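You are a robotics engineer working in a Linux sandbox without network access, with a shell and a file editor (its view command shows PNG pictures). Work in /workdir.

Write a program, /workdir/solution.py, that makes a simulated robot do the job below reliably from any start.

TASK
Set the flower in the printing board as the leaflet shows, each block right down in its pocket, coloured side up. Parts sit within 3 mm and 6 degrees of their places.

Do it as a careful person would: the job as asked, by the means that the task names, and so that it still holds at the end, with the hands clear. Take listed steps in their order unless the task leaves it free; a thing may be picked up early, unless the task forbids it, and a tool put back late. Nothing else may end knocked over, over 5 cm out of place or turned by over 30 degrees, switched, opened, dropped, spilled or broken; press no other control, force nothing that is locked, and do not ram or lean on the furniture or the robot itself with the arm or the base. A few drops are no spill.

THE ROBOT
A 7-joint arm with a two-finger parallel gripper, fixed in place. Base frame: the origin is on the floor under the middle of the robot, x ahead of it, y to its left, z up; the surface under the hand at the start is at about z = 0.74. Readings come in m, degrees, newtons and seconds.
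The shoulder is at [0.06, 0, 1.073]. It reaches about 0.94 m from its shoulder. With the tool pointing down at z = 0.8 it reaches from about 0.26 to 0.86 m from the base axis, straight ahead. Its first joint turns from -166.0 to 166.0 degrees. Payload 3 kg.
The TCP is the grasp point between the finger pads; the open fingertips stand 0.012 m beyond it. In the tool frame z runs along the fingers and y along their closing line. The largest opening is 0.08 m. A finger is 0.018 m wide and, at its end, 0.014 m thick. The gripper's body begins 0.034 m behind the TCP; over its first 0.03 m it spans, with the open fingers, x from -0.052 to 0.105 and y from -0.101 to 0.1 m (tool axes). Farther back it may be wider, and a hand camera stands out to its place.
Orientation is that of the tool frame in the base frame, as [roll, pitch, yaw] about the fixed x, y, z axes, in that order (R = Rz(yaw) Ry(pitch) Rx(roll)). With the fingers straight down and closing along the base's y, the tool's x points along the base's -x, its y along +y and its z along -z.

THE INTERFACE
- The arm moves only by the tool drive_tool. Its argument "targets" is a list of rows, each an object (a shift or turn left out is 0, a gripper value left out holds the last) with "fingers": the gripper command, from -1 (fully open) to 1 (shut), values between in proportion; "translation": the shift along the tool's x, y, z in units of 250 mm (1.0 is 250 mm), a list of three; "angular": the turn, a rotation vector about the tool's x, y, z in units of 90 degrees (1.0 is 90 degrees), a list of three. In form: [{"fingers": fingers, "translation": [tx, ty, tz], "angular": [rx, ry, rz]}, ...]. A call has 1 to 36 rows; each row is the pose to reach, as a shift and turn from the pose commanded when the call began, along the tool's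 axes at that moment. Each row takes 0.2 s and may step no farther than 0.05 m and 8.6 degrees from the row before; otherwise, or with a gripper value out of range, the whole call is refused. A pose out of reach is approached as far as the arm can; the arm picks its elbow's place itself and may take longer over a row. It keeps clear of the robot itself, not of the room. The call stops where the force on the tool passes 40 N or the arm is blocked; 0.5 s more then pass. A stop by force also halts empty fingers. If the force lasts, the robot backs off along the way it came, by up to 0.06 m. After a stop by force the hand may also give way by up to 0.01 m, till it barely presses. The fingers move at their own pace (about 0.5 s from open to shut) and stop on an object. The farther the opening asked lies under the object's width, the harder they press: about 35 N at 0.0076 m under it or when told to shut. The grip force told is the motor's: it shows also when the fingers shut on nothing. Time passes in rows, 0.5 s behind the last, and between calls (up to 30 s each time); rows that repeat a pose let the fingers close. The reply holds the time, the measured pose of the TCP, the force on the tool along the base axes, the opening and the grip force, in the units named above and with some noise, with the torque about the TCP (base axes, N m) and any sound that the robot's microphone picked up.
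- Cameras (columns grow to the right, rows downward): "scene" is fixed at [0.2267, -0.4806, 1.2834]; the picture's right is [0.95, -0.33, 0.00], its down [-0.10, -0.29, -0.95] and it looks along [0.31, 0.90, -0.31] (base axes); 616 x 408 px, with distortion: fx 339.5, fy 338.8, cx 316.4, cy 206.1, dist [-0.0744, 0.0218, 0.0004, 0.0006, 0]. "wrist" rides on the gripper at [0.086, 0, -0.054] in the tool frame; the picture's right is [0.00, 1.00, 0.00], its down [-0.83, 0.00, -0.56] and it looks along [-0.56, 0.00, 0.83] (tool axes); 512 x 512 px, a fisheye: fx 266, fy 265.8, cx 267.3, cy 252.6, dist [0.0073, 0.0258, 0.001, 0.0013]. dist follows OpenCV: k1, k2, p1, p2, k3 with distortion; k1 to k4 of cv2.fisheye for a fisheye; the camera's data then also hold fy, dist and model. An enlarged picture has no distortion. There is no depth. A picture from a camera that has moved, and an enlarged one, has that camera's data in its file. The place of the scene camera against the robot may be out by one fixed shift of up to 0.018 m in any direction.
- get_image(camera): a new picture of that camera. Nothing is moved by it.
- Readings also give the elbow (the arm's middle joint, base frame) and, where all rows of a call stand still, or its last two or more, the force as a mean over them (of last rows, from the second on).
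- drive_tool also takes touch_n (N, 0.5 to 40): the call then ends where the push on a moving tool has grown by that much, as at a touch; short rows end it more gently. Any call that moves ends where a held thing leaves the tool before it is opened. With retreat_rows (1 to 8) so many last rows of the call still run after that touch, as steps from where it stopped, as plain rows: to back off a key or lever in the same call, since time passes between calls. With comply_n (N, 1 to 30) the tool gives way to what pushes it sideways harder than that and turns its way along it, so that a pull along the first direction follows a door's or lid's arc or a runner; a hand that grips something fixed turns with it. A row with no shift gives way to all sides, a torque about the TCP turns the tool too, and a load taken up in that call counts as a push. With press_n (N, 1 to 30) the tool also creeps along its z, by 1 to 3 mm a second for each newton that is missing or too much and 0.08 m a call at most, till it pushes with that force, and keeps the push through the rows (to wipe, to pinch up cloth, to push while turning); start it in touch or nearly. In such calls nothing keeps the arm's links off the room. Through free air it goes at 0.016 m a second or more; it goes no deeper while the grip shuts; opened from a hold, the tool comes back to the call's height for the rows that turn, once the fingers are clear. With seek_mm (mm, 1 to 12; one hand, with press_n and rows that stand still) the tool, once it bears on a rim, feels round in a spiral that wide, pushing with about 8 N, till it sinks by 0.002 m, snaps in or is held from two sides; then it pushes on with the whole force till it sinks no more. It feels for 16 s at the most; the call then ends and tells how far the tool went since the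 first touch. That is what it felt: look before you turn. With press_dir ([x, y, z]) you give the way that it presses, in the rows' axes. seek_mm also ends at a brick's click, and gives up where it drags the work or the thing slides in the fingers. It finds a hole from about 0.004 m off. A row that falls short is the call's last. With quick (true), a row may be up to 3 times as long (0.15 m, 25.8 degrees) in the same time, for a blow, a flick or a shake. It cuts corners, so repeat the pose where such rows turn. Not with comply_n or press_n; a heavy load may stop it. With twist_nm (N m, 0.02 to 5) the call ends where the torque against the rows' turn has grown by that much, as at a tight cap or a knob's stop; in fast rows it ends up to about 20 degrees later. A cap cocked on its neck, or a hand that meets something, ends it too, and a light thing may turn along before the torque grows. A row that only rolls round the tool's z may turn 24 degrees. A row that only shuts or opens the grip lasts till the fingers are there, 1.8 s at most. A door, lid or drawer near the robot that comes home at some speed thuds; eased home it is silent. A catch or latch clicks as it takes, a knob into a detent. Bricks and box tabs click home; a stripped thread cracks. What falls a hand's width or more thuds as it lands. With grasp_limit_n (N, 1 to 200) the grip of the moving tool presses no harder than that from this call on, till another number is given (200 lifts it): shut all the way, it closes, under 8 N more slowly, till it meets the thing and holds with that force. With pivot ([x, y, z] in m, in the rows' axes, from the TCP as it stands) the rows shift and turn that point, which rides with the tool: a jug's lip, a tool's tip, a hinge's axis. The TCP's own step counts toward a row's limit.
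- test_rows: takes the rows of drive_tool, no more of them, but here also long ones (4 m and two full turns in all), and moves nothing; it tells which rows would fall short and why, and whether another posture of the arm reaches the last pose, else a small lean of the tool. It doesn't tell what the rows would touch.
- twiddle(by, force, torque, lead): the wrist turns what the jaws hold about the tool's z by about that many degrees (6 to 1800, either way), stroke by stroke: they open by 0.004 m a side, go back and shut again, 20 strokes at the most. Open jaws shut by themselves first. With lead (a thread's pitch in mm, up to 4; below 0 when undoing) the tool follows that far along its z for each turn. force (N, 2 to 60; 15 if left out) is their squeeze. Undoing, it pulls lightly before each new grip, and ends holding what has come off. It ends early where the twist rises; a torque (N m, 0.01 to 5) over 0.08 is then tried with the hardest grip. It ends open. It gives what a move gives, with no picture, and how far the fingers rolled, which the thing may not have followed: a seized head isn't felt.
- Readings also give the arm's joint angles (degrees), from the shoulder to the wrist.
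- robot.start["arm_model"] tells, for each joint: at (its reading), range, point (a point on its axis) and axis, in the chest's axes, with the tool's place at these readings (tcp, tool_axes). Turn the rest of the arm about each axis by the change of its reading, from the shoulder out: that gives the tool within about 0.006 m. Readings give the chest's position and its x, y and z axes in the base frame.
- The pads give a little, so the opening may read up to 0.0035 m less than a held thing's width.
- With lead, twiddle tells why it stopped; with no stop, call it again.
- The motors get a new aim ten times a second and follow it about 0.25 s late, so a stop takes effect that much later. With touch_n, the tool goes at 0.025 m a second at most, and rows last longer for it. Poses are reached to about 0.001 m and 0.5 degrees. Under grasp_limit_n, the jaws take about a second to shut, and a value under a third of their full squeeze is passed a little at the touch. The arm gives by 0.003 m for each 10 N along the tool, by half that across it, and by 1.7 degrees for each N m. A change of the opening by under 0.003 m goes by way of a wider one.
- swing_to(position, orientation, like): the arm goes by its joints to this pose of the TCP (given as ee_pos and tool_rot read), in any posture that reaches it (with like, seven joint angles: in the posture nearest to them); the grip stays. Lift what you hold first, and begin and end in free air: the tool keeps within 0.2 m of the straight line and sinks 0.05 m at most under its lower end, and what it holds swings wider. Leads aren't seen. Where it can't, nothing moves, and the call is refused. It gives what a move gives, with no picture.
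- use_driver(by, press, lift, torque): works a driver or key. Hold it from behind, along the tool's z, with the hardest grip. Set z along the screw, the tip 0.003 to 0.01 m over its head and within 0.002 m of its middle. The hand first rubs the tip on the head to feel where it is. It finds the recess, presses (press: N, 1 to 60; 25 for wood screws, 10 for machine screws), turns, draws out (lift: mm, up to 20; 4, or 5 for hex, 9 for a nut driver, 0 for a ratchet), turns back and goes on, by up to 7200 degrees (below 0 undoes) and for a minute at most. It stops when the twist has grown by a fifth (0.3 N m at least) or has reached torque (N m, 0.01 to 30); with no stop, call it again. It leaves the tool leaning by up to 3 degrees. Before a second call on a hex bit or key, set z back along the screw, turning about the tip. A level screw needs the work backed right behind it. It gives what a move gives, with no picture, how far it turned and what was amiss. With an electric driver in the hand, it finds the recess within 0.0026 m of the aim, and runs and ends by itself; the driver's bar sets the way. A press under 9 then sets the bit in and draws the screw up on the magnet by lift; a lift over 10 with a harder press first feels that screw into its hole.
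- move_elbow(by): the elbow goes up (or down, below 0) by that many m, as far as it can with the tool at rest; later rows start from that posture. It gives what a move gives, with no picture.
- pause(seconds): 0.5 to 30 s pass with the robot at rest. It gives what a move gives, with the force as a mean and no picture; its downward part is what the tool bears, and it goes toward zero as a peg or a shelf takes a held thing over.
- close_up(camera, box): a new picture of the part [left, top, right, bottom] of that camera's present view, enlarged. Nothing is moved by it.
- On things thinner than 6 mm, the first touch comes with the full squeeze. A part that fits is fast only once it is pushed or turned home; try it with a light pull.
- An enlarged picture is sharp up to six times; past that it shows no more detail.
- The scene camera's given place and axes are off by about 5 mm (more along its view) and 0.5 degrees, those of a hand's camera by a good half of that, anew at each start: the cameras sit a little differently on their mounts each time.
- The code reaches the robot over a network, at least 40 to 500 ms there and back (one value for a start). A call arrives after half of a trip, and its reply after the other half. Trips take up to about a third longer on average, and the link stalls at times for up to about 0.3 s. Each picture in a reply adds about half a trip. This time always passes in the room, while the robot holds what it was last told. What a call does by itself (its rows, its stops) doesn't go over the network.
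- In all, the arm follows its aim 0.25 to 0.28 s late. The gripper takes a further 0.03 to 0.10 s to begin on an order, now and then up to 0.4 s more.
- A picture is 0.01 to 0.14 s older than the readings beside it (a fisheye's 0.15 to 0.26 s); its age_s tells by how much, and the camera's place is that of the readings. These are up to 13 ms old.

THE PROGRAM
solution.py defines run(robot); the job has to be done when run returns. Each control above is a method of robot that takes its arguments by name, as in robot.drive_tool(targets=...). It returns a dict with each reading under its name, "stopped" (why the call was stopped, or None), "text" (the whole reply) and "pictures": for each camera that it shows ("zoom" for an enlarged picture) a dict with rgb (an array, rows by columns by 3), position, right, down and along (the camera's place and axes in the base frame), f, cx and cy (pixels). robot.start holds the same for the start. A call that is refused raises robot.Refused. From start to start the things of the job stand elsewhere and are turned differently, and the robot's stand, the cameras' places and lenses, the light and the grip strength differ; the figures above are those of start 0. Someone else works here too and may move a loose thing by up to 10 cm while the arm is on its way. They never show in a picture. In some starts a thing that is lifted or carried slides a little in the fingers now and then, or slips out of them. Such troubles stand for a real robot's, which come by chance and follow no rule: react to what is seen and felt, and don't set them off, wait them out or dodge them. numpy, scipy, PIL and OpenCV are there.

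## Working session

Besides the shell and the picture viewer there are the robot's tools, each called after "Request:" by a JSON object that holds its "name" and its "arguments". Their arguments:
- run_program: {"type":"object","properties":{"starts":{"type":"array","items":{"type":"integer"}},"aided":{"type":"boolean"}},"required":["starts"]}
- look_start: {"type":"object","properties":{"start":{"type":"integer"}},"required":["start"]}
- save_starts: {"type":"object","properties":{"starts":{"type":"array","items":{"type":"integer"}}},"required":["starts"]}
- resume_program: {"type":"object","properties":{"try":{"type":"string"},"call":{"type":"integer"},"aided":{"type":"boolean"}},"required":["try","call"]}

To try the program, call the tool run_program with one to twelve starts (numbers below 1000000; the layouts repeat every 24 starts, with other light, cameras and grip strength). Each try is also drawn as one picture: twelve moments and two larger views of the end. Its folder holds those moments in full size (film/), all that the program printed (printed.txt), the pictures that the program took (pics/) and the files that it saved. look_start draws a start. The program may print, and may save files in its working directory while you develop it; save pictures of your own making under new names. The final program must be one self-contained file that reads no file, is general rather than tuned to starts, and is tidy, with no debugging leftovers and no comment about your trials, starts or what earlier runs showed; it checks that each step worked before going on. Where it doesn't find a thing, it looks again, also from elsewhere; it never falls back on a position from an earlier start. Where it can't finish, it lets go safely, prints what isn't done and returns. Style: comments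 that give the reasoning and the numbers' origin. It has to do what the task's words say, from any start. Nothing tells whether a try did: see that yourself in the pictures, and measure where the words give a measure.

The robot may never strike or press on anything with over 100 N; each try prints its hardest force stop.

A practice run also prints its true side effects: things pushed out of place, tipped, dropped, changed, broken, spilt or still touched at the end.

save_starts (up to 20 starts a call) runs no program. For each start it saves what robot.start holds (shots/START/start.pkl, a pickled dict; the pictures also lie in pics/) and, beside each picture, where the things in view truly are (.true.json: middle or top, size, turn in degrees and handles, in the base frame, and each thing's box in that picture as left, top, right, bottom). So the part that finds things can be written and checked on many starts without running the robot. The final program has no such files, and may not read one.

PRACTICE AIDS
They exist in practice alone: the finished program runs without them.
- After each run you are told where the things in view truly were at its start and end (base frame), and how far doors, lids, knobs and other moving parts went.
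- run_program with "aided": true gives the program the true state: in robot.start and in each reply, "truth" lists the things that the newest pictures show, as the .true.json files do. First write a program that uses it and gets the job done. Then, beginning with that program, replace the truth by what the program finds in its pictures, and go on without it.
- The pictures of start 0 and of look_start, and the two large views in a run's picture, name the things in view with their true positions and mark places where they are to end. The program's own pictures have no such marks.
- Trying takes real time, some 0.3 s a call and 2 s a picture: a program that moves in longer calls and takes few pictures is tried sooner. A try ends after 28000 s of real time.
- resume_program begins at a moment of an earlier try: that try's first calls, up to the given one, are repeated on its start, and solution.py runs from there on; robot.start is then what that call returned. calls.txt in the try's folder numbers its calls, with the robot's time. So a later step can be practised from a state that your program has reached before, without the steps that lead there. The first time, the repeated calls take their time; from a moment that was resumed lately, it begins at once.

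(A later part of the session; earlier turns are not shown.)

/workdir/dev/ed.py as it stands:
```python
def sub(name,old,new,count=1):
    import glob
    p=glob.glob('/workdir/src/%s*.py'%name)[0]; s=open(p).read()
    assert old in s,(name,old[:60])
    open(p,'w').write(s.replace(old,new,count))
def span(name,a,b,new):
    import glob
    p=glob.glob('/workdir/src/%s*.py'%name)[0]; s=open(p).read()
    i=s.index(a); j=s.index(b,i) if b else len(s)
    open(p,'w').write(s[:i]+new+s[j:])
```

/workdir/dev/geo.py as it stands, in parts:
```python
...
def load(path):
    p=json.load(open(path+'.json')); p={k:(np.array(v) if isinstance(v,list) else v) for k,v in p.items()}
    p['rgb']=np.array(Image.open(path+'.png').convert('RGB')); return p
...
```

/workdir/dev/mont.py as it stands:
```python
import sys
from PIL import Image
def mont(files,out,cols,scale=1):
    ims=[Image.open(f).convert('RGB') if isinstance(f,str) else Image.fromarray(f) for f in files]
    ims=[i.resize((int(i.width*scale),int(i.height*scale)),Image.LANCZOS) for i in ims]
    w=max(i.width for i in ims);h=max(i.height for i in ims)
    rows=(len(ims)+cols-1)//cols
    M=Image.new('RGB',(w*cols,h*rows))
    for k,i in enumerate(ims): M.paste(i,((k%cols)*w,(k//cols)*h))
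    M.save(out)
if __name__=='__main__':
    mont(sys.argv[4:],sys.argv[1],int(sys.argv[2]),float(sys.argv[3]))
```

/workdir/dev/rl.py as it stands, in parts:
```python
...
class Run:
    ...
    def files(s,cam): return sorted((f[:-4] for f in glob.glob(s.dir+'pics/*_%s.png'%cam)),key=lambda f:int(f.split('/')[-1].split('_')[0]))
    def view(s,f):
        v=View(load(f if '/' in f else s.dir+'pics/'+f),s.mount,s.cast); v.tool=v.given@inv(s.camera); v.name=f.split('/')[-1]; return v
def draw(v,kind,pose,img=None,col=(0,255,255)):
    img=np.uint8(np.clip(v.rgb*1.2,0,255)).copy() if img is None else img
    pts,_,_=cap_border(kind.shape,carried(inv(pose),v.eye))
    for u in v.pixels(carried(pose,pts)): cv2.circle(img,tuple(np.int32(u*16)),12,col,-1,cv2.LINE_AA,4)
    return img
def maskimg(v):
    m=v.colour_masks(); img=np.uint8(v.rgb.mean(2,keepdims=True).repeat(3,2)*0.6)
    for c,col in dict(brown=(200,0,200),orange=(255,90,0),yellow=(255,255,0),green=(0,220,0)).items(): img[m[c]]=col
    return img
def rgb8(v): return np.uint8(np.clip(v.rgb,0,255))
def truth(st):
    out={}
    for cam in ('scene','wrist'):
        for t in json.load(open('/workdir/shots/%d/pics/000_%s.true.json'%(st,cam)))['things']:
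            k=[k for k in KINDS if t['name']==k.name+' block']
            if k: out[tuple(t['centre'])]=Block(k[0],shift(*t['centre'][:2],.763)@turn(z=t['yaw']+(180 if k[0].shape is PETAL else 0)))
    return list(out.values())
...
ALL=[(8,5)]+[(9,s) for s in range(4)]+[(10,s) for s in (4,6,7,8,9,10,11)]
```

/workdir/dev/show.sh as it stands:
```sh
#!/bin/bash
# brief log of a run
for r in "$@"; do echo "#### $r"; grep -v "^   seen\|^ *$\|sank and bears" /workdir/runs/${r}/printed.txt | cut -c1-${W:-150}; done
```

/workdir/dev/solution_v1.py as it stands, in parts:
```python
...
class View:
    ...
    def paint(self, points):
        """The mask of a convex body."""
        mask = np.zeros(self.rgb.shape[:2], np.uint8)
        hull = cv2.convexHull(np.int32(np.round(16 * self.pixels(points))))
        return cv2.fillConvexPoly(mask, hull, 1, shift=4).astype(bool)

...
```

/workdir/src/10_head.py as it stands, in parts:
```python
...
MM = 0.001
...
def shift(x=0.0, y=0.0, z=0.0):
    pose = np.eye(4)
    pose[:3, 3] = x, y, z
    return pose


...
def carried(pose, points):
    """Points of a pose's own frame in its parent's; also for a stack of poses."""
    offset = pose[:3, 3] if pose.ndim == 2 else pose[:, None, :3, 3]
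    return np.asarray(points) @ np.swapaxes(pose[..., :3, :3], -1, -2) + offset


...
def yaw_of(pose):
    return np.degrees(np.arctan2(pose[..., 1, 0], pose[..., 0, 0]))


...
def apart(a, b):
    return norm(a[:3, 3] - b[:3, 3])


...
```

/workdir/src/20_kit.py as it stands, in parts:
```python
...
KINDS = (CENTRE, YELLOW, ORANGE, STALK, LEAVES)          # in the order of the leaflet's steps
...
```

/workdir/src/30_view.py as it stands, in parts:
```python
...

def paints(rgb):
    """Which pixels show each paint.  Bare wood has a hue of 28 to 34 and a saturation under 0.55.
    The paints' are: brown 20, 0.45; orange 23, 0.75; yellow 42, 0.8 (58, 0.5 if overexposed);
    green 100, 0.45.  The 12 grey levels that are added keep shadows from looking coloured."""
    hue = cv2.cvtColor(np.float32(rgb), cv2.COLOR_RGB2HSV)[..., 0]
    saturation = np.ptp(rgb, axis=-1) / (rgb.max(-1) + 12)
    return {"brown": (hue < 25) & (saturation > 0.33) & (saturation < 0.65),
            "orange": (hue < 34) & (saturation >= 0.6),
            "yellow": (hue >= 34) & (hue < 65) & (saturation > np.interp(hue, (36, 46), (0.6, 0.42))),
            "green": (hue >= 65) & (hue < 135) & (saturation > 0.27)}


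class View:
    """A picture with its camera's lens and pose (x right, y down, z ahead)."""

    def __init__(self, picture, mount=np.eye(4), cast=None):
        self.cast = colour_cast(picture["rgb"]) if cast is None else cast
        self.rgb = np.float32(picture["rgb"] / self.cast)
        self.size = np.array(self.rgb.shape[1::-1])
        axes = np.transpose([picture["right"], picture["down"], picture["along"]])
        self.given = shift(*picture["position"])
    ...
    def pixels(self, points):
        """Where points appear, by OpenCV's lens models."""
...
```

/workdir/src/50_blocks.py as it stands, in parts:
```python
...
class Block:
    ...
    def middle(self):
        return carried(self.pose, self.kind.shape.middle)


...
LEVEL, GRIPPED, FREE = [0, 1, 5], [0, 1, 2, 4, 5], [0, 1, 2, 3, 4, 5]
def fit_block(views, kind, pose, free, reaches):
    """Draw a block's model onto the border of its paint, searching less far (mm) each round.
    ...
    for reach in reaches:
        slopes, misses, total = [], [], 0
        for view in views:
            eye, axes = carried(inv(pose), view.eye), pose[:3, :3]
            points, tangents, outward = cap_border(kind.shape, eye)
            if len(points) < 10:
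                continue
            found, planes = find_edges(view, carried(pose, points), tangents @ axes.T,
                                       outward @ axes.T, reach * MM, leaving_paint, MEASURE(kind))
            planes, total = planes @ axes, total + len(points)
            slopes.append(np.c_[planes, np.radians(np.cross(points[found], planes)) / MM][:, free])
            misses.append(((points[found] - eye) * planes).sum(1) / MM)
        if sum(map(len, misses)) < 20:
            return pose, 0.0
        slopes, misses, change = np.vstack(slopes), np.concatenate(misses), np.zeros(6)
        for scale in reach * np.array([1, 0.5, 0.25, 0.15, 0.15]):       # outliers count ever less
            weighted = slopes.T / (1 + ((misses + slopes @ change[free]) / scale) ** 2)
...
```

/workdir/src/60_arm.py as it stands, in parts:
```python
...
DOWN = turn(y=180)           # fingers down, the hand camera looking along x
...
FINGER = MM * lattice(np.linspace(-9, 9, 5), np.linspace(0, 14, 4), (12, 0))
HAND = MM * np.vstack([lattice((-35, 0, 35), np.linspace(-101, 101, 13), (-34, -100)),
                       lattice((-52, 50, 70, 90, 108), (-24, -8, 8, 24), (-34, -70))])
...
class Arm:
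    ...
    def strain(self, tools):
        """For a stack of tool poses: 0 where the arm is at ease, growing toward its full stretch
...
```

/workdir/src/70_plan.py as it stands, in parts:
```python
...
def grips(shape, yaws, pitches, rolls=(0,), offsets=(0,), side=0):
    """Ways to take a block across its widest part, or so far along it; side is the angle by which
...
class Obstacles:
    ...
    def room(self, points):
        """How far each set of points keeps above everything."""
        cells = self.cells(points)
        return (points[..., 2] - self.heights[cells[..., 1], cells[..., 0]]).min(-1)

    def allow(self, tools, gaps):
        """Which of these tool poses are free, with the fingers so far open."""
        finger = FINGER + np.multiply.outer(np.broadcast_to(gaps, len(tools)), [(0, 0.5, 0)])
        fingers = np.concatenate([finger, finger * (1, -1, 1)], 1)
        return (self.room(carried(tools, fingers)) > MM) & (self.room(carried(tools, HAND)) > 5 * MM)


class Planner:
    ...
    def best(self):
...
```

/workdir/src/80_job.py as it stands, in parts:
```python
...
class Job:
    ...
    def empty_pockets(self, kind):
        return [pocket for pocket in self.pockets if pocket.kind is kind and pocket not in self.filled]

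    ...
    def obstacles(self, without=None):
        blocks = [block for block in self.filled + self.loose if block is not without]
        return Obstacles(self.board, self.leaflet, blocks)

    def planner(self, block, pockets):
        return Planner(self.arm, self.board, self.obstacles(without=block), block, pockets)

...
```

```bash
cd /workdir/dev && cat vis.py t6.py t7.py t8.py t9.py; nproc; free -g
```

```text
import glob,sys,pickle,json,time
for f in sorted(glob.glob('/workdir/src/[1-8]*.py')): exec(compile(open(f).read(),f,'exec'))
from geo import load
from mont import mont
np.set_printoptions(precision=2,suppress=True,linewidth=200)
from rl import *
import vis
var={'rgb':lambda k:np.asarray,'tint':lambda k:(lambda c:400*(c+4)/(c+4).sum(-1,keepdims=True)),
 'mask':lambda k:(lambda c:gaussian_filter1d(50.*paints(gaussian_filter1d(c,1.5,axis=1))[k.colour][...,None],1.5,axis=1)),
 'mix':lambda k:(lambda c:np.dstack([c*0.3,400*(c+4)/(c+4).sum(-1,keepdims=True)]))}
class R: start=pickle.load(open('../shots/5/start.pkl','rb'))
if __name__=='__main__':
  cases=[]
  for n,st in ALL:
    r=Run(n,st); j=Job(R); j.board,j.leaflet,j.camera=r.board,r.leaflet,r.camera
    for v in survey_views(r):
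        for b in truth(st):
            b.pose[2,3]=r.board[2,3]+.003
            if j.in_sight(v,b) and v.shows(b.points,8).all(): cases.append((st,v,b))
  print(len(cases))
  for name,m in var.items():
    vis.MEASURE=m; rows=[]
    for st,v,b in cases:
        pose,a=fit_block([v],b.kind,b.pose@shift(.001,.001)@turn(z=4),LEVEL,(5,3,2,1.5))
        cap=cap_mask(v,b.kind.shape,pose); near=cv2.dilate(np.uint8(cap),np.ones((9,9)))>0; mk=v.colour_masks()[b.kind.colour]&near
        rows.append((KINDS.index(b.kind),a,apart(pose,b.pose)/MM,abs(yaw_of(inv(b.pose)@pose)),(cap&mk).sum()/(cap|mk).sum(),mk.sum()/cap.sum()))
    rows=np.array(rows)
    for k in range(5):
        q=rows[rows[:,0]==k]; print(name,KINDS[k].name[:6],len(q),'agreed',np.percentile(q[:,1],(0,10,50)),'err',np.percentile(q[:,2],(50,90,100)),'yaw',np.percentile(q[:,3],(50,100)),'iou',np.percentile(q[:,4],(0,10,50)),'area',np.percentile(q[:,5],(10,50,90)))
from t6 import *
vis.MEASURE=var['mix']
cases=[]
for n,st in ALL:
    r=Run(n,st); j=Job(R); j.board,j.leaflet,j.camera=r.board,r.leaflet,r.camera
    for v in survey_views(r):
        for b in truth(st):
            b.pose[2,3]=r.board[2,3]+.003
            if j.in_sight(v,b) and v.shows(b.points,8).all():
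                pose,a=fit_block([v],b.kind,b.pose@shift(.001,.001)@turn(z=4),LEVEL,(5,3,2,1.5)); cases.append((a,st,v,b,pose))
out=[];o2=[]
for k,c in zip(KINDS,(2,1,1,2,2)):
  q=np.array([(x[0],apart(x[4],x[3].pose)/MM) for x in cases if x[3].kind is k]); print(k.name,np.percentile(q[:,0],(0,10,50)),np.percentile(q[:,1],(50,90,100)))
  for a,st,v,b,pose in sorted([x for x in cases if x[3].kind is k],key=lambda x:x[0])[:c]:
    u=np.clip(v.pixels(b.middle).astype(int),40,470)
    for img,o in ((rgb8(v),out),(maskimg(v),o2)):
        big=cv2.resize(img,None,fx=3,fy=3,interpolation=cv2.INTER_NEAREST)
        pts,_,_=cap_border(b.kind.shape,carried(inv(b.pose),v.eye))
        for w in v.pixels(carried(b.pose,pts))[::4]: cv2.circle(big,tuple(np.int32((w*3+1)*16)),10,(0,255,255),-1,cv2.LINE_AA,4)
        im=big[3*(u[1]-40):3*(u[1]+40),3*(u[0]-40):3*(u[0]+40)].copy(); cv2.putText(im,'%d %.2f'%(st,a),(3,15),0,.5,(255,255,255)); o.append(im)
mont(out+o2,'/tmp/m.png',8,1)
from t6 import *
vis.MEASURE=var['mix']
rng=np.random.default_rng(0)
pix={c:[] for c in ('brown','orange','yellow','green','wood','pocket','foot','table')}
def er(m,k): return cv2.erode(np.uint8(m),np.ones((k,k)))>0
def di(m,k): return cv2.dilate(np.uint8(m),np.ones((k,k)))>0
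def take(c,img,m,n=150):
    p=img[m]
    if len(p)>10: pix[c].append(p[rng.integers(0,len(p),n)])
for n,st in ALL:
    r=Run(n,st); j=Job(R); j.board,j.leaflet,j.camera=r.board,r.leaflet,r.camera
    for v in survey_views(r):
        img=cv2.GaussianBlur(v.rgb,(0,0),.8); allb=np.zeros(img.shape[:2],bool)
        for b in truth(st):
            b.pose[2,3]=r.board[2,3]+.003
            allb|=v.outline(b.points)
            if j.in_sight(v,b) and v.shows(b.points,8).all():
                cap=cap_mask(v,b.kind.shape,b.pose); take(b.kind.colour,img,er(cap,5)); take('foot',img,er(v.outline(b.points)&~cap,5))
        for p in r.pockets:
            if j.in_sight(v,p) and v.shows(p.points,8).all():
                m=v.outline(carried(p.pose@shift(z=-.015),p.kind.shape.rim)); take('pocket',img,m); take('wood',img,di(m,9)&~m)
        m=~di(allb|v.outline(carried(r.board,lattice(np.linspace(-.19,.4,20),np.linspace(-.11,.11,10),(0,-.02)))),15); m[290:]=0; m[:,:90]=0; m[:,-90:]=0; take('table',img,m,3000)
    for f in r.files('zoom')[5:]:
        v=r.view(f); img=cv2.GaussianBlur(v.rgb,(0,0),.8)
        if v.tool[2,3]>.85: continue
        p=min(r.pockets,key=lambda p:norm(p.pose[:2,3]-(v.tool@shift(z=.02))[:2,3])); q=p.pose.copy(); q[2,3]=v.tool[2,3]
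        pose,a=max((fit_block([v],p.kind,g,FREE,(4,2,1)) for g in (p.pose,q)),key=lambda f:f[1])
        if a>.6:
            cap=cap_mask(v,p.kind.shape,pose); take(p.kind.colour,img,er(cap,7),400); take('foot',img,er(v.outline(carried(pose,p.kind.shape.hull))&~cap,7),300)
pix={c:np.vstack(p) for c,p in pix.items()}
pickle.dump(pix,open('pix.pkl','wb'))
from rl import *
pix=pickle.load(open('pix.pkl','rb'))
cols=dict(table=(150,150,150),wood=(0,200,255),pocket=(0,0,255),foot=(0,120,120),brown=(200,0,200),orange=(255,60,0),yellow=(220,200,0),green=(0,180,0))
bands=[0,40,70,120,180,235,400]; ims=[]
for lo,hi in zip(bands,bands[1:]):
    im=np.full((500,600,3),255,np.uint8)
    X=lambda h:np.int32(np.interp(h,(0,10,50,140),(0,20,420,599)))
    for h in (15,20,25,30,35,40,45,50,65,100): cv2.line(im,(int(X(h)),0),(int(X(h)),500),(220,220,220)); cv2.putText(im,str(h),(int(X(h))-8,495),0,.4,(0,0,0))
    for s in range(1,10): cv2.line(im,(0,500-50*s),(600,500-50*s),(220,220,220)); cv2.putText(im,'.%d'%s,(0,500-50*s),0,.4,(0,0,0))
    for c,col in cols.items():
        p=pix[c]; p=p[(p.max(1)>=lo)&(p.max(1)<hi)]
        if not len(p): continue
        h=cv2.cvtColor(np.float32(p[None]),cv2.COLOR_RGB2HSV)[0,:,0]; s=np.ptp(p,axis=1)/(p.max(1)+12)
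        im[np.clip(np.int32(499-500*s),0,499),X(h)]=col
    cv2.putText(im,'%d-%d'%(lo,hi),(480,20),0,.6,(0,0,0)); ims.append(im)
mont(ims,'/tmp/m.png',3,1)
for c in cols: print(c,len(pix[c]),{k:round(float(m.mean()),4) for k,m in paints(pix[c][None]).items()})
2
               total        used        free      shared  buff/cache   available
Mem:               3           0           3           0           0           3
Swap:              0           0           0
```

```bash
cd /workdir/dev && python3 t9.py && python3 - <<'E'
from ed import *
span('30','def paints(rgb):','class View:','''def paints(rgb):
    """Which pixels show each paint.  Hue and saturation are about: brown 20, 0.45; orange 23, 0.75;
    yellow 42, 0.8; green 100, 0.45; bare wood 23 to 35, up to 0.55.  Where red is overexposed, all
    warm hues drift up.  The 12 grey levels that are added keep shadows from looking coloured."""
    hue, value = cv2.cvtColor(np.float32(rgb), cv2.COLOR_RGB2HSV)[..., 0], rgb.max(-1)
    saturation = np.ptp(rgb, axis=-1) / (value + 12)
    vivid = saturation > np.interp(hue, (24, 28, 36, 46), (0.53, 0.6, 0.57, 0.42))
    reddish = hue < np.interp(value, (70, 235), (30, 36))
    return {"brown": (hue < np.interp(saturation, (0.27, 0.5), (20.5, 25))) & (abs(saturation - 0.47) < 0.2),
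            "orange": vivid & reddish,
            "yellow": vivid & ~reddish & (hue < 65),
            "green": (hue >= 65) & (hue < 135) & (saturation > 0.22)}


def tint(rgb):
    """Colours with most of their brightness taken out, so that a shadow's edge counts for little."""
    return np.concatenate([0.3 * rgb, 400 * (rgb + 4) / (rgb + 4).sum(-1, keepdims=True)], -1)


''')
sub('50','MEASURE(kind)','tint')
E
echo; python3 t9.py; python3 t7.py
```

```text
table 297000 {'brown': 0.0, 'orange': 0.0, 'yellow': 0.0, 'green': 0.0001}
wood 17550 {'brown': 0.0, 'orange': 0.0, 'yellow': 0.0, 'green': 0.0}
pocket 17550 {'brown': 0.0083, 'orange': 0.0004, 'yellow': 0.0, 'green': 0.0}
foot 88200 {'brown': 0.0257, 'orange': 0.0056, 'yellow': 0.0, 'green': 0.0018}
brown 13950 {'brown': 0.9761, 'orange': 0.0271, 'yellow': 0.0, 'green': 0.0}
orange 41050 {'brown': 0.0625, 'orange': 0.9963, 'yellow': 0.0001, 'green': 0.0}
yellow 39550 {'brown': 0.0002, 'orange': 0.0025, 'yellow': 0.9962, 'green': 0.0}
green 31900 {'brown': 0.0, 'orange': 0.0, 'yellow': 0.0, 'green': 0.9988}

table 297000 {'brown': 0.0, 'orange': 0.0, 'yellow': 0.0, 'green': 0.0001}
wood 17550 {'brown': 0.0, 'orange': 0.0, 'yellow': 0.0, 'green': 0.0}
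pocket 17550 {'brown': 0.0002, 'orange': 0.0003, 'yellow': 0.0005, 'green': 0.0}
foot 88200 {'brown': 0.0056, 'orange': 0.0067, 'yellow': 0.0015, 'green': 0.0018}
brown 13950 {'brown': 0.9769, 'orange': 0.0897, 'yellow': 0.0, 'green': 0.0}
orange 41050 {'brown': 0.138, 'orange': 0.9997, 'yellow': 0.0, 'green': 0.0}
yellow 39550 {'brown': 0.0002, 'orange': 0.0004, 'yellow': 0.9989, 'green': 0.0}
green 31900 {'brown': 0.0, 'orange': 0.0, 'yellow': 0.0, 'green': 0.9998}
flower centre [0.64 0.85 0.98] [0.83 1.31 1.72]
yellow petal [0.67 0.8  0.99] [0.77 1.52 2.4 ]
orange petal [0.76 0.94 1.  ] [0.6  1.34 2.49]
stalk [0.49 0.75 0.98] [0.85 2.39 3.53]
leaf [0.53 0.61 0.98] [1.04 1.8  3.8 ]
```

View /tmp/m.png

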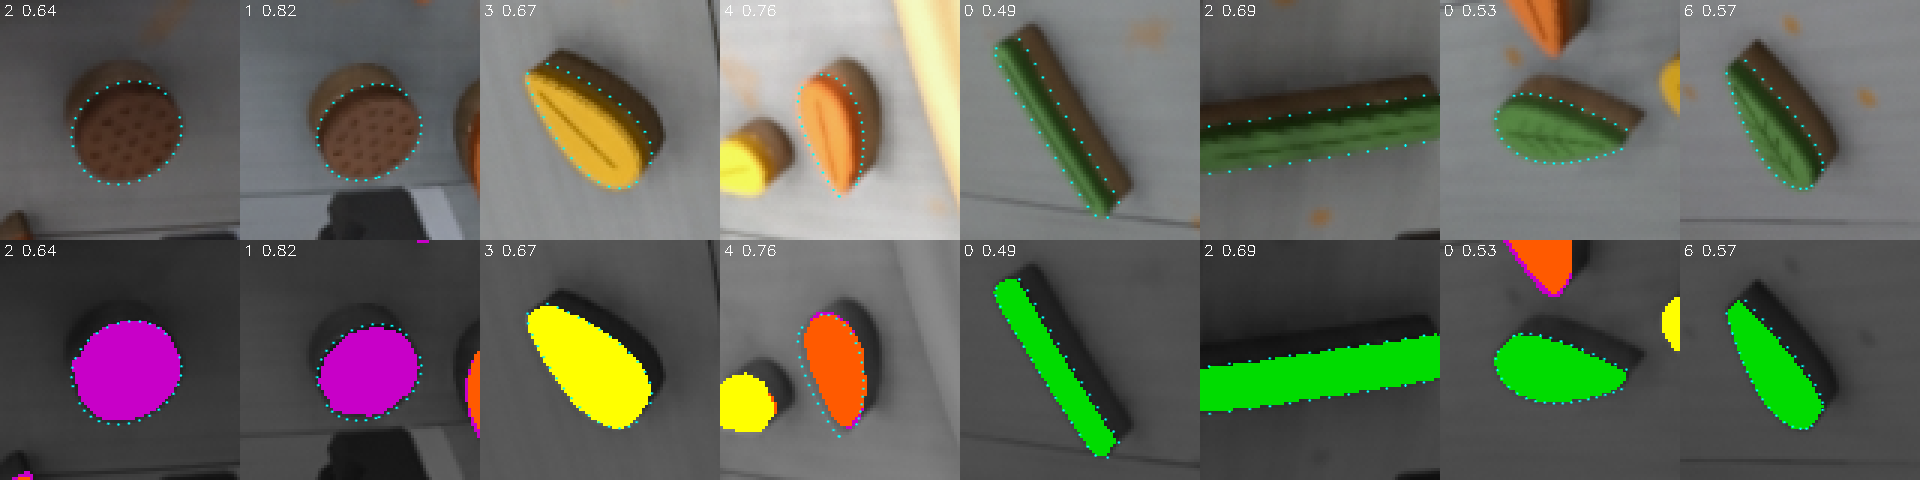

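```bash
cd /workdir/dev && python3 - <<'E'
from rl import *
pix=pickle.load(open('pix.pkl','rb'))
bands=[0,30,40,55,70,95,120,150,180,235,400]
for lo,hi in zip(bands,bands[1:]):
    out=[]
    for c in('brown','orange','foot'):
        p=pix[c]; p=p[(p.max(1)>=lo)&(p.max(1)<hi)]
        if len(p)<5: out.append('-');continue
        s=np.ptp(p,axis=1)/(p.max(1)+12); out.append('%s %d %s'%(c,len(p),np.percentile(s,(1,5,50,95,99))))
    print(lo,hi,*out)
E
```

```text
0 30 brown 569 [0.19 0.26 0.42 0.51 0.56] orange 87 [0.41 0.47 0.65 0.68 0.69] foot 228 [0.29 0.31 0.53 0.6  0.63]
30 40 brown 674 [0.35 0.36 0.43 0.54 0.58] orange 218 [0.58 0.61 0.69 0.73 0.74] foot 2047 [0.29 0.33 0.46 0.58 0.61]
40 55 brown 2074 [0.35 0.37 0.43 0.52 0.57] orange 686 [0.58 0.62 0.67 0.78 0.79] foot 8763 [0.26 0.31 0.43 0.57 0.61]
55 70 brown 1825 [0.35 0.37 0.46 0.62 0.64] orange 1857 [0.6  0.62 0.68 0.77 0.8 ] foot 13408 [0.23 0.28 0.41 0.55 0.59]
70 95 brown 4792 [0.33 0.37 0.46 0.59 0.62] orange 5618 [0.62 0.64 0.7  0.77 0.8 ] foot 21927 [0.25 0.29 0.41 0.55 0.58]
95 120 brown 2625 [0.31 0.34 0.45 0.52 0.56] orange 5905 [0.64 0.67 0.72 0.79 0.82] foot 21369 [0.29 0.33 0.43 0.54 0.59]
120 150 brown 1207 [0.31 0.33 0.48 0.51 0.52] orange 10492 [0.64 0.67 0.73 0.78 0.8 ] foot 17037 [0.3  0.33 0.42 0.52 0.56]
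150 180 brown 184 [0.4  0.41 0.44 0.51 0.52] orange 9325 [0.63 0.66 0.73 0.77 0.79] foot 3092 [0.27 0.3  0.42 0.51 0.52]
180 235 - orange 6340 [0.61 0.63 0.7  0.75 0.79] foot 322 [0.25 0.32 0.43 0.47 0.48]
235 400 - orange 522 [0.6  0.62 0.69 0.72 0.73] foot 7 [0.36 0.36 0.37 0.38 0.38]
```

```bash
cd /workdir/dev && python3 - <<'E'
from ed import *
sub('30','np.interp(hue, (24, 28, 36, 46), (0.53, 0.6, 0.57, 0.42))','np.interp(hue, (36, 46), (0.58, 0.42))')
sub('30','(abs(saturation - 0.47) < 0.2)','(abs(saturation - 0.46) < 0.19)')
E
cat > t10.py <<'E'
from rl import *
import vis
var={'rgb':np.asarray,'mix':vis.tint}
rev=[];sit=[]
for n,st in ALL:
    r=Run(n,st)
    for f in r.files('zoom')[5:]:
        v=r.view(f)
        if v.tool[2,3]>.88: rev.append((st,r,v))
        elif v.tool[2,3]>.812:
            p=min(r.pockets,key=lambda p:norm(p.middle[:2]-(v.tool@shift(z=.05))[:2,3])); sit.append((st,p,v))
for name,m in var.items():
    vis.tint=m
    for st,r,v in rev:
        fits=[fit_block([v],p.kind,p.pose,LEVEL,(2,1.2)) for p in r.pockets]
        print(name,st,np.array([f[1] for f in fits]),np.round([apart(f[0],p.pose)/MM for f,p in zip(fits,r.pockets)],1))
    q=np.array([(KINDS.index(p.kind),a,apart(pose,p.pose)/MM) for st,p,v in sit for pose,a in [fit_block([v],p.kind,p.pose,LEVEL,(2,1.2))]])
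    for k in range(5): print(name,KINDS[k].name,np.percentile(q[q[:,0]==k,1],(0,10,50)),np.percentile(q[q[:,0]==k,2],(50,90,100)))
worst=sorted(((fit_block([v],p.kind,p.pose,LEVEL,(2,1.2)),st,p,v) for st,r,v in rev for p in r.pockets),key=lambda x:x[0][1])[:6]
out=[];o2=[]
for (pose,a),st,p,v in worst:
    u=np.clip(v.pixels(p.middle).astype(int),70,v.size-70)
    for img,o in ((rgb8(v),out),(maskimg(v),o2)):
        im=draw(v,p.kind,pose,img.copy())[u[1]-70:u[1]+70,u[0]-70:u[0]+70]; im=cv2.resize(im,None,fx=2,fy=2); cv2.putText(im,'%d %.2f'%(st,a),(3,15),0,.5,(255,255,255)); o.append(im)
mont(out+o2,'/tmp/m.png',6,1)
E
python3 t10.py
```

```text
rgb 5 [0.92 0.86 0.98 0.84 0.74 0.95 0.9  0.95 0.87 0.86] [0.5 0.9 1.2 0.9 0.3 0.2 0.8 0.6 1.4 1. ]
rgb 0 [0.88 0.85 0.82 0.82 0.68 0.96 0.69 0.84 0.86 0.94] [0.7 0.3 0.5 0.6 0.4 0.9 1.2 0.3 1.3 0.3]
rgb 1 [0.93 0.9  0.9  0.84 0.77 0.87 0.78 0.94 0.96 0.85] [0.6 0.4 1.  0.  0.5 0.1 0.6 0.3 1.  0.8]
rgb 2 [0.89 0.84 0.88 0.8  0.82 0.91 0.81 0.87 0.88 0.89] [0.6 0.6 0.8 0.4 0.9 0.9 0.8 0.8 0.4 1.1]
rgb 3 [0.93 0.88 0.97 0.89 0.7  0.95 0.9  0.84 0.87 0.94] [0.3 0.6 1.2 0.5 1.2 1.  1.5 0.7 0.9 0.8]
rgb 7 [0.88 0.88 0.93 0.83 0.7  0.94 0.83 0.78 0.88 0.94] [0.9 0.2 0.3 0.7 1.  0.7 0.1 0.9 1.  0.5]
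rgb 8 [0.88 0.87 0.89 0.82 0.68 0.95 0.76 0.75 0.94 0.86] [1.1 0.9 1.2 0.5 0.6 1.1 1.7 0.4 0.3 0.1]
rgb 9 [0.87 0.84 0.87 0.84 0.72 0.97 0.86 0.76 0.93 0.91] [0.4 0.1 0.7 0.7 0.9 0.4 1.3 0.3 1.2 0.3]
rgb 10 [0.87 0.84 0.92 0.82 0.72 0.71 0.68 0.97 0.97 0.91] [0.9 1.4 0.9 0.1 1.1 0.5 0.9 0.3 0.8 0.8]
rgb 10 [0.84 0.86 0.88 0.77 0.76 0.72 0.75 0.91 0.95 0.9 ] [0.5 1.  0.5 0.6 1.1 0.5 0.8 0.4 0.8 0.8]
rgb flower centre [1. 1. 1.] [0.59 0.92 1.54]
rgb yellow petal [0. 0. 1.] [0.58 1.1  1.29]
rgb orange petal [0.   0.   0.97] [0.29 1.08 1.68]
rgb stalk [0.   0.07 1.  ] [0.61 1.19 2.59]
rgb leaf [0. 0. 1.] [0.57 1.17 1.49]
mix 5 [0.88 0.96 1.   0.96 0.97 0.95 0.99 1.   1.   0.99] [0.5 1.3 1.2 1.5 0.1 0.5 0.8 0.8 1.3 0.8]
mix 0 [0.88 0.87 1.   0.95 0.97 0.99 0.92 1.   1.   1.  ] [0.9 1.2 0.6 0.5 0.1 1.4 1.9 0.3 1.  0.4]
mix 1 [0.92 0.96 0.99 0.97 0.98 0.97 0.99 1.   0.99 1.  ] [0.6 1.  1.  0.9 0.3 0.5 0.6 0.5 0.6 0.8]
mix 2 [0.83 0.96 1.   0.93 0.95 0.99 0.99 1.   1.   1.  ] [0.8 0.9 0.8 0.4 1.2 0.8 0.9 0.4 0.3 0.9]
mix 3 [0.9  0.95 1.   0.95 0.93 0.97 0.97 1.   1.   0.96] [0.3 1.  1.1 1.3 1.4 1.3 1.3 0.3 0.7 0.7]
mix 7 [0.88 0.97 1.   0.93 0.99 0.97 0.98 1.   1.   0.98] [0.9 0.4 0.2 1.3 0.6 1.1 0.1 0.8 0.5 0.6]
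mix 8 [0.86 0.98 1.   0.98 0.97 1.   0.99 1.   1.   1.  ] [1.1 1.5 1.4 1.2 0.7 1.6 1.9 0.2 0.5 0.3]
mix 9 [0.85 0.95 0.98 0.94 0.94 0.98 0.98 0.99 0.99 1.  ] [0.4 0.8 0.7 1.4 1.5 0.3 1.3 0.7 1.  0.3]
mix 10 [0.85 0.94 1.   0.93 0.97 0.98 0.99 0.99 1.   1.  ] [1.1 1.6 1.  1.2 0.3 0.9 1.5 0.5 0.3 0.6]
mix 10 [0.88 0.89 1.   0.94 0.98 0.99 0.99 0.99 1.   1.  ] [0.7 1.3 0.6 1.1 0.2 0.7 0.9 0.3 0.4 0.3]
mix flower centre [0.99 1.   1.  ] [0.59 0.97 1.58]
mix yellow petal [0. 0. 1.] [0.55 1.11 1.31]
mix orange petal [0.   0.   0.97] [0.27 1.1  1.63]
mix stalk [0.   0.07 1.  ] [0.69 1.22 2.1 ]
mix leaf [0. 0. 1.] [0.58 1.25 1.49]
```

View /tmp/m.png

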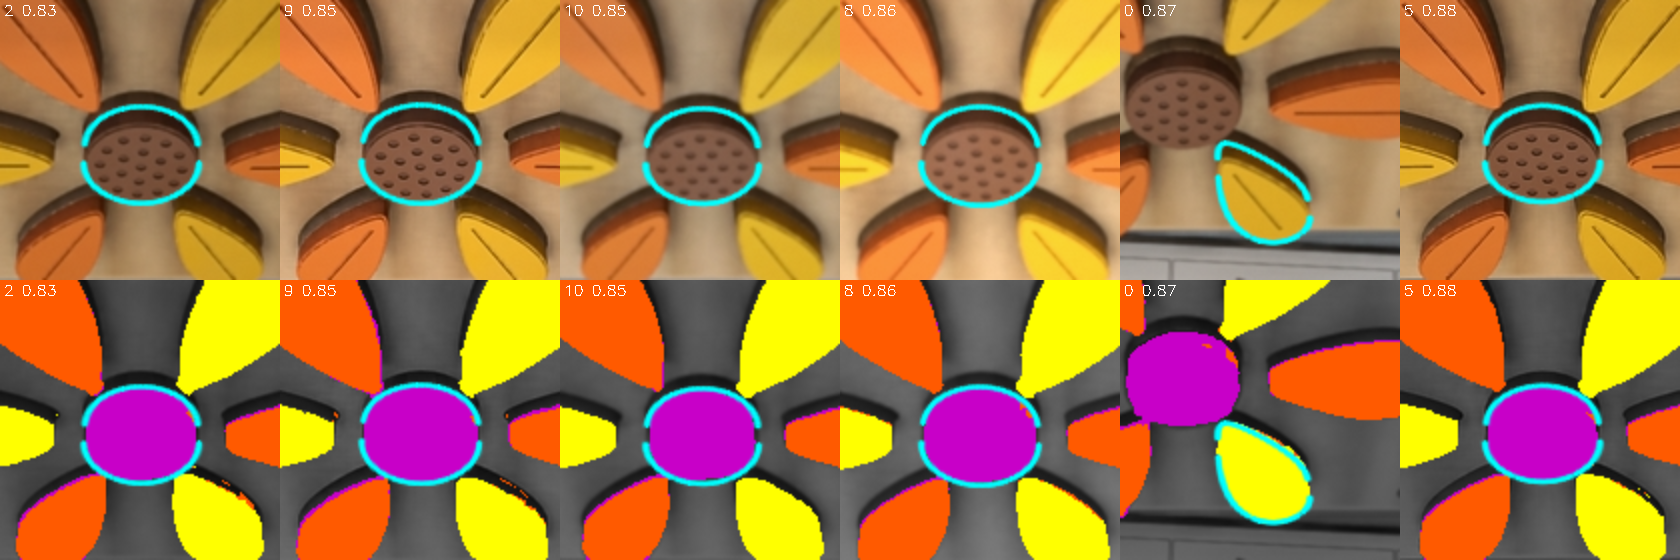

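```bash
cd /workdir/dev && cat > t11.py <<'E'
from rl import *
def job(n,st):
    class R: start=pickle.load(open('../shots/%d/start.pkl'%st,'rb'))
    r=Run(n,st); j=Job(R); j.board,j.leaflet,j.camera,j.pockets=r.board,r.leaflet,r.camera,r.pockets
    j.loose=truth(st)
    for b in j.loose: b.pose[2,3]=r.board[2,3]+.003
    return j
if __name__=='__main__':
  for n,st in ALL:
    j=job(n,st); a=j.arm
    print(st,'shoulder',a.shoulder,'board',j.board[:2,3],round(yaw_of(j.board)),len(j.loose),np.sort([norm(b.middle[:2]-a.shoulder[:2]) for b in j.loose]), 'pockets',max(norm(b.middle[:2]-a.shoulder[:2]) for b in j.pockets).round(2))
  print(a.upper,a.fore,a.hand,a.offset,np.degrees(a.crank))
  for n,st in ((10,4),(10,11)):
    j=job(n,st); a=j.arm
    for b in j.loose:
        pl=j.planner(b,j.empty_pockets(b.kind)); p=pl.best(); d=b.middle[:2]-a.shoulder[:2]
        print(st,b.kind.name,b.middle,carried(inv(j.board),b.middle),round(norm(d),3),round((yaw_of(b.pose)-np.degrees(np.arctan2(d[1],d[0]))+90)%180-90),round(p.cost,1),bool(p.pocket))
E
python3 t11.py; W=200 ./show.sh 010_start4 | tail -12; W=200 ./show.sh 010_start11 | tail -12; python3 - <<'E'
import pickle,numpy as np
m=pickle.load(open('/workdir/shots/4/start.pkl','rb'))['arm_model']
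for k in m: print(k,np.round(m[k],3).tolist())
E
```

```text
5 shoulder [ 0.06 -0.    1.07] board [ 0.77 -0.05] 0 10 [0.48 0.53 0.6  0.61 0.61 0.68 0.75 0.77 0.78 0.82] pockets 0.77
0 shoulder [ 0.06 -0.    1.07] board [0.55 0.55] 45 10 [0.55 0.59 0.6  0.69 0.72 0.75 0.76 0.77 0.77 0.79] pockets 0.79
1 shoulder [ 0.06 -0.    1.07] board [ 0.73 -0.15] 0 10 [0.52 0.6  0.62 0.62 0.68 0.7  0.72 0.73 0.81 0.85] pockets 0.74
2 shoulder [ 0.06 -0.    1.07] board [ 0.72 -0.1 ] 0 10 [0.58 0.58 0.59 0.66 0.66 0.7  0.71 0.74 0.8  0.8 ] pockets 0.73
3 shoulder [0.06 0.   1.07] board [0.58 0.51] 45 10 [0.59 0.59 0.7  0.7  0.74 0.74 0.77 0.8  0.8  0.84] pockets 0.78
4 shoulder [ 0.06 -0.    1.07] board [0.62 0.48] 45 10 [0.47 0.48 0.66 0.66 0.71 0.77 0.77 0.8  0.81 0.88] pockets 0.79
6 shoulder [0.06 0.   1.07] board [ 0.72 -0.1 ] 0 10 [0.47 0.54 0.6  0.64 0.65 0.68 0.68 0.74 0.78 0.82] pockets 0.73
7 shoulder [0.06 0.   1.07] board [0.73 0.05] 0 10 [0.6  0.6  0.62 0.68 0.69 0.7  0.72 0.74 0.78 0.86] pockets 0.72
8 shoulder [0.06 0.   1.07] board [0.48 0.62] 45 10 [0.42 0.55 0.6  0.69 0.7  0.72 0.73 0.75 0.8  0.82] pockets 0.8
9 shoulder [0.06 0.   1.07] board [ 0.72 -0.1 ] 0 10 [0.47 0.51 0.55 0.57 0.63 0.66 0.69 0.69 0.7  0.79] pockets 0.73
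10 shoulder [ 0.06 -0.    1.07] board [ 0.48 -0.55] -45 10 [0.37 0.47 0.54 0.58 0.6  0.61 0.69 0.71 0.75 0.81] pockets 0.74
11 shoulder [0.06 0.   1.07] board [ 0.51 -0.51] -45 10 [0.43 0.53 0.63 0.64 0.67 0.69 0.74 0.76 0.78 0.87] pockets 0.74
0.3265654298911629 0.39268982670805214 0.20695967999999998 0.08804589910951674 12.111674108896235
4 flower centre [0.41 0.33 0.75] [-0.25  0.04 -0.01] 0.48 6 0.7 True
4 yellow petal [0.43 0.54 0.75] [-0.09  0.18 -0.01] 0.657 85 1.2 True
4 orange petal [0.66 0.29 0.75] [-0.1  -0.16 -0.01] 0.664 7 0.9 True
4 yellow petal [0.73 0.25 0.75] [-0.08 -0.23 -0.01] 0.712 -55 1.0 True
4 orange petal [0.24 0.43 0.75] [-0.3   0.24 -0.01] 0.471 -21 1.3 True
4 yellow petal [0.81 0.45 0.75] [ 0.12 -0.16 -0.01] 0.876 38 inf False
4 orange petal [0.55 0.64 0.75] [ 0.07  0.16 -0.01] 0.81 -56 4.8 True
4 stalk [0.81 0.2  0.75] [-0.06 -0.33 -0.01] 0.773 30 1.1 True
4 leaf [0.8  0.3  0.75] [ 0.01 -0.25 -0.01] 0.805 51 2.8 True
4 leaf [0.33 0.72 0.75] [-0.03  0.38 -0.01] 0.773 -8 2.2 True
11 flower centre [ 0.37 -0.29  0.75] [-0.26  0.05 -0.01] 0.427 63 0.8 True
11 yellow petal [ 0.66 -0.33  0.75] [-0.02  0.23 -0.01] 0.687 -61 1.7 True
11 orange petal [ 0.25 -0.49  0.75] [-0.2  -0.17 -0.01] 0.525 27 0.6 True
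11 yellow petal [ 0.25 -0.6   0.75] [-0.12 -0.25 -0.01] 0.635 -8 0.9 True
11 orange petal [ 0.65 -0.25  0.75] [-0.09  0.28 -0.01] 0.637 66 1.5 True
11 yellow petal [ 0.39 -0.66  0.75] [ 0.02 -0.2  -0.01] 0.741 86 0.9 True
11 orange petal [ 0.72 -0.43  0.75] [ 0.08  0.21 -0.01] 0.783 -59 2.3 True
11 stalk [ 0.17 -0.66  0.75] [-0.14 -0.35 -0.01] 0.671 -82 0.6 True
11 leaf [ 0.36 -0.81  0.75] [ 0.11 -0.32 -0.01] 0.867 50 inf False
11 leaf [ 0.78 -0.25  0.75] [-0.    0.38 -0.01] 0.76 13 1.6 True
   sits [-1.06  0.32] -0.7 0.98
== yellow petal 119.0
   plan yellow petal 0.53 direct [728.03 250.83 763.11] -32.8 grip [ 0. -0.  0.] 0.016
   plan yellow petal 0.13 direct [728.1  250.89 763.11] -34.2 grip [ 0. -0.  0.] 0.016
   gripped 0.0267 0.02785108889651321 [ 1.07  0.22 -0.61]
   held [ 0.57 -0.1   0.85] [ 0.   -0.28 -0.37] 0.95
   down [0.7  0.54 6.61]
   sought [ 1.27 -0.65 -0.28]
   sits [ 0.38 -0.51] 0.3 1.0
== yellow petal 150.5
Not done: no yellow petal is found where it can be gripped
                                                                                                                                                                                                        
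   sits [0.11 0.6 ] 0.1 1.0
== leaf 363.3
   plan leaf 0.97 direct [ 783.16 -246.27  762.8 ] -5.9 grip [ 0. -0.  0.] 0.016
   plan leaf 0.05 direct [ 783.03 -246.13  762.8 ] -5.5 grip [ 0. -0.  0.] 0.016
   gripped 0.0294 0.029888053438433933 [ 0.09 -1.35 -0.9 ]
   held [0.66 0.56 1.83] [-0.    0.14  0.86] 0.92
   down [-0.81 -0.66  7.74]
   sought [0.19 0.54 0.24]
   sits [-0.11  0.36] 0.4 1.0
== leaf 395.5
Not done: no leaf is found where it can be gripped
                                                                                                                                                                                                        
at [1.59, -28.58, 0.12, 146.43, 0.06, 62.15, 1.66]
range [[-164.0, 164.0], [-99.0, 99.0], [-164.0, 164.0], [6.0, 174.0], [-164.0, 164.0], [-33.0, 179.0], [-209.0, 119.0]]
point [[0.06, 0.0, 0.0], [0.06, 0.0, 0.0], [-0.091, -0.004, 0.278], [-0.019, -0.002, 0.317], [0.359, 0.009, 0.21], [0.359, 0.009, 0.21], [0.447, 0.012, 0.104]]
axis [[0.0, 0.0, 1.0], [-0.028, 1.0, 0.0], [-0.478, -0.013, 0.878], [-0.03, 1.0, -0.001], [0.884, 0.026, -0.467], [-0.029, 1.0, -0.0], [-0.0, -0.0, -1.0]]Traceback (most recent call last):
  File "<stdin>", line 3, in <module>
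    return _wrapfunc(a, 'round', decimals=decimals, out=out)
    return _wrapit(obj, method, *args, **kwds)
    result = getattr(arr, method)(*args, **kwds)
numpy._core._exceptions._UFuncOutputCastingError: Cannot cast ufunc 'multiply' output from dtype('float64') to dtype('bool') with casting rule 'same_kind'
```

```bash
cd /workdir/dev && cat > t12.py <<'E'
from t11 import *
for n,st,i in ((10,4,5),(10,11,8)):
    j=job(n,st); a=j.arm; b=j.loose[i]; pl=j.planner(b,j.empty_pockets(b.kind))
    print('leaflet',(inv(j.board)@j.leaflet)[:2,3])
    ch=grips(b.kind.shape,range(0,360,15),range(-20,61,10),range(-30,31,10))
    tools=b.pose@[g.taking for g in ch]; s=a.strain(tools); ok=pl.obstacles.allow(tools,[g.gap for g in ch])
    print(len(ch),np.isfinite(s).sum(),(np.isfinite(s)&ok).sum())
    for k in np.argsort(s+[g.cost for g in ch])[:45:3]:
        g=ch[k]; finger=FINGER+(0,g.gap/2,0); f=np.vstack([finger,finger*(1,-1,1)])
        print(np.round(Rotation.from_matrix((g.taking@DOWN)[:3,:3]).as_euler('ZYX',degrees=True)),round(s[k],1),round(g.cost,1),ok[k],round(g.gap,3),pl.obstacles.room(carried(tools[k],f))/MM,pl.obstacles.room(carried(tools[k],HAND))/MM)
E
python3 t12.py
```

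```text
leaflet [0.19 0.03]
4536 144 0
[165. -40. -10.] 2.0 19.4 False 0.047 5.016782475938952 -22.10399545221886
[150. -40.   0.] 2.1 24.6 False 0.049 9.951984296042937 -18.445944679451486
[105. -40.  10.] 2.1 29.4 False 0.07 3.476165698381495 -42.10397637873253
[105. -40.  10.] 2.1 30.9 False 0.059 4.2077879169586385 -42.10397637873253
[180. -60. -10.] 2.5 31.2 False 0.046 8.045327464106244 -53.91836057187604
[150. -40. -10.] 2.0 32.4 False 0.04 5.495553397165787 -22.10399545221886
[ 90. -30.  20.] 2.1 35.2 False 0.074 -4.963707907239656 -29.056822749360943
[105. -50.  10.] 2.2 35.6 False 0.07 4.981690132210281 -57.138170322106326
[135. -40.   0.] 2.0 36.1 False 0.055 9.951984296042937 -38.44592560596516
[135. -40.   0.] 2.0 36.4 False 0.049 9.951984296042937 -38.44592560596516
[ 90. -30.  20.] 2.1 36.8 False 0.063 -3.334618177246451 -29.056822749360943
[135. -40.   0.] 2.0 37.6 False 0.044 9.951984296042937 -38.44592560596516
[105. -60.  -0.] 2.9 37.0 False 0.068 11.205777474542321 -71.53071842663073
[165. -40. -20.] 1.9 38.4 False 0.043 0.8951947628669243 -26.581933113997703
[ 90. -40.  20.] 1.9 40.1 False 0.074 -3.1106908257302335 -46.58191404051137
leaflet [ 0.18 -0.01]
4014 489 0
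[-15. -40.   0.] 1.7 13.1 False 0.048 9.951995328785657 -18.445933646708767
[  0. -30. -10.] 2.3 12.8 False 0.042 4.627792759237637 -3.994451176887681
[-15. -40.   0.] 1.7 14.6 False 0.037 9.951995328785657 -18.445933646708767
[  0. -40. -10.] 1.6 17.4 False 0.048 4.974424217983664 -22.10398441947614
[-15. -40. -10.] 0.7 19.7 False 0.044 5.245191596586318 -22.10398441947614
[-15. -50.   0.] 1.2 19.7 False 0.042 10.415558161821602 -35.85461166137638
[-30. -30.   0.] 1.6 20.0 False 0.046 9.803864718638366 0.14103329272252552
[-90. -40.  10.] 1.7 21.7 False 0.08 2.845274093951966 -22.10398441947614
[-75. -40.   0.] 1.4 23.4 False 0.074 9.951995328785657 -18.445933646708767
[-30. -40.   0.] 0.7 24.6 False 0.052 9.951995328785657 -18.445933646708767
[-60. -30.   0.] 1.2 24.8 False 0.066 9.803864718638366 0.14103329272252552
[-60. -30.   0.] 1.2 25.0 False 0.06 9.803864718638366 0.14103329272252552
[-30. -30. -10.] 0.8 26.0 False 0.054 3.749497018517456 -3.994451176887681
[-30. -30. -10.] 0.8 26.3 False 0.048 4.200648218058767 -3.994451176887681
[-15. -60.   0.] 0.9 27.0 False 0.048 11.20578850728504 -51.53072646737433
```

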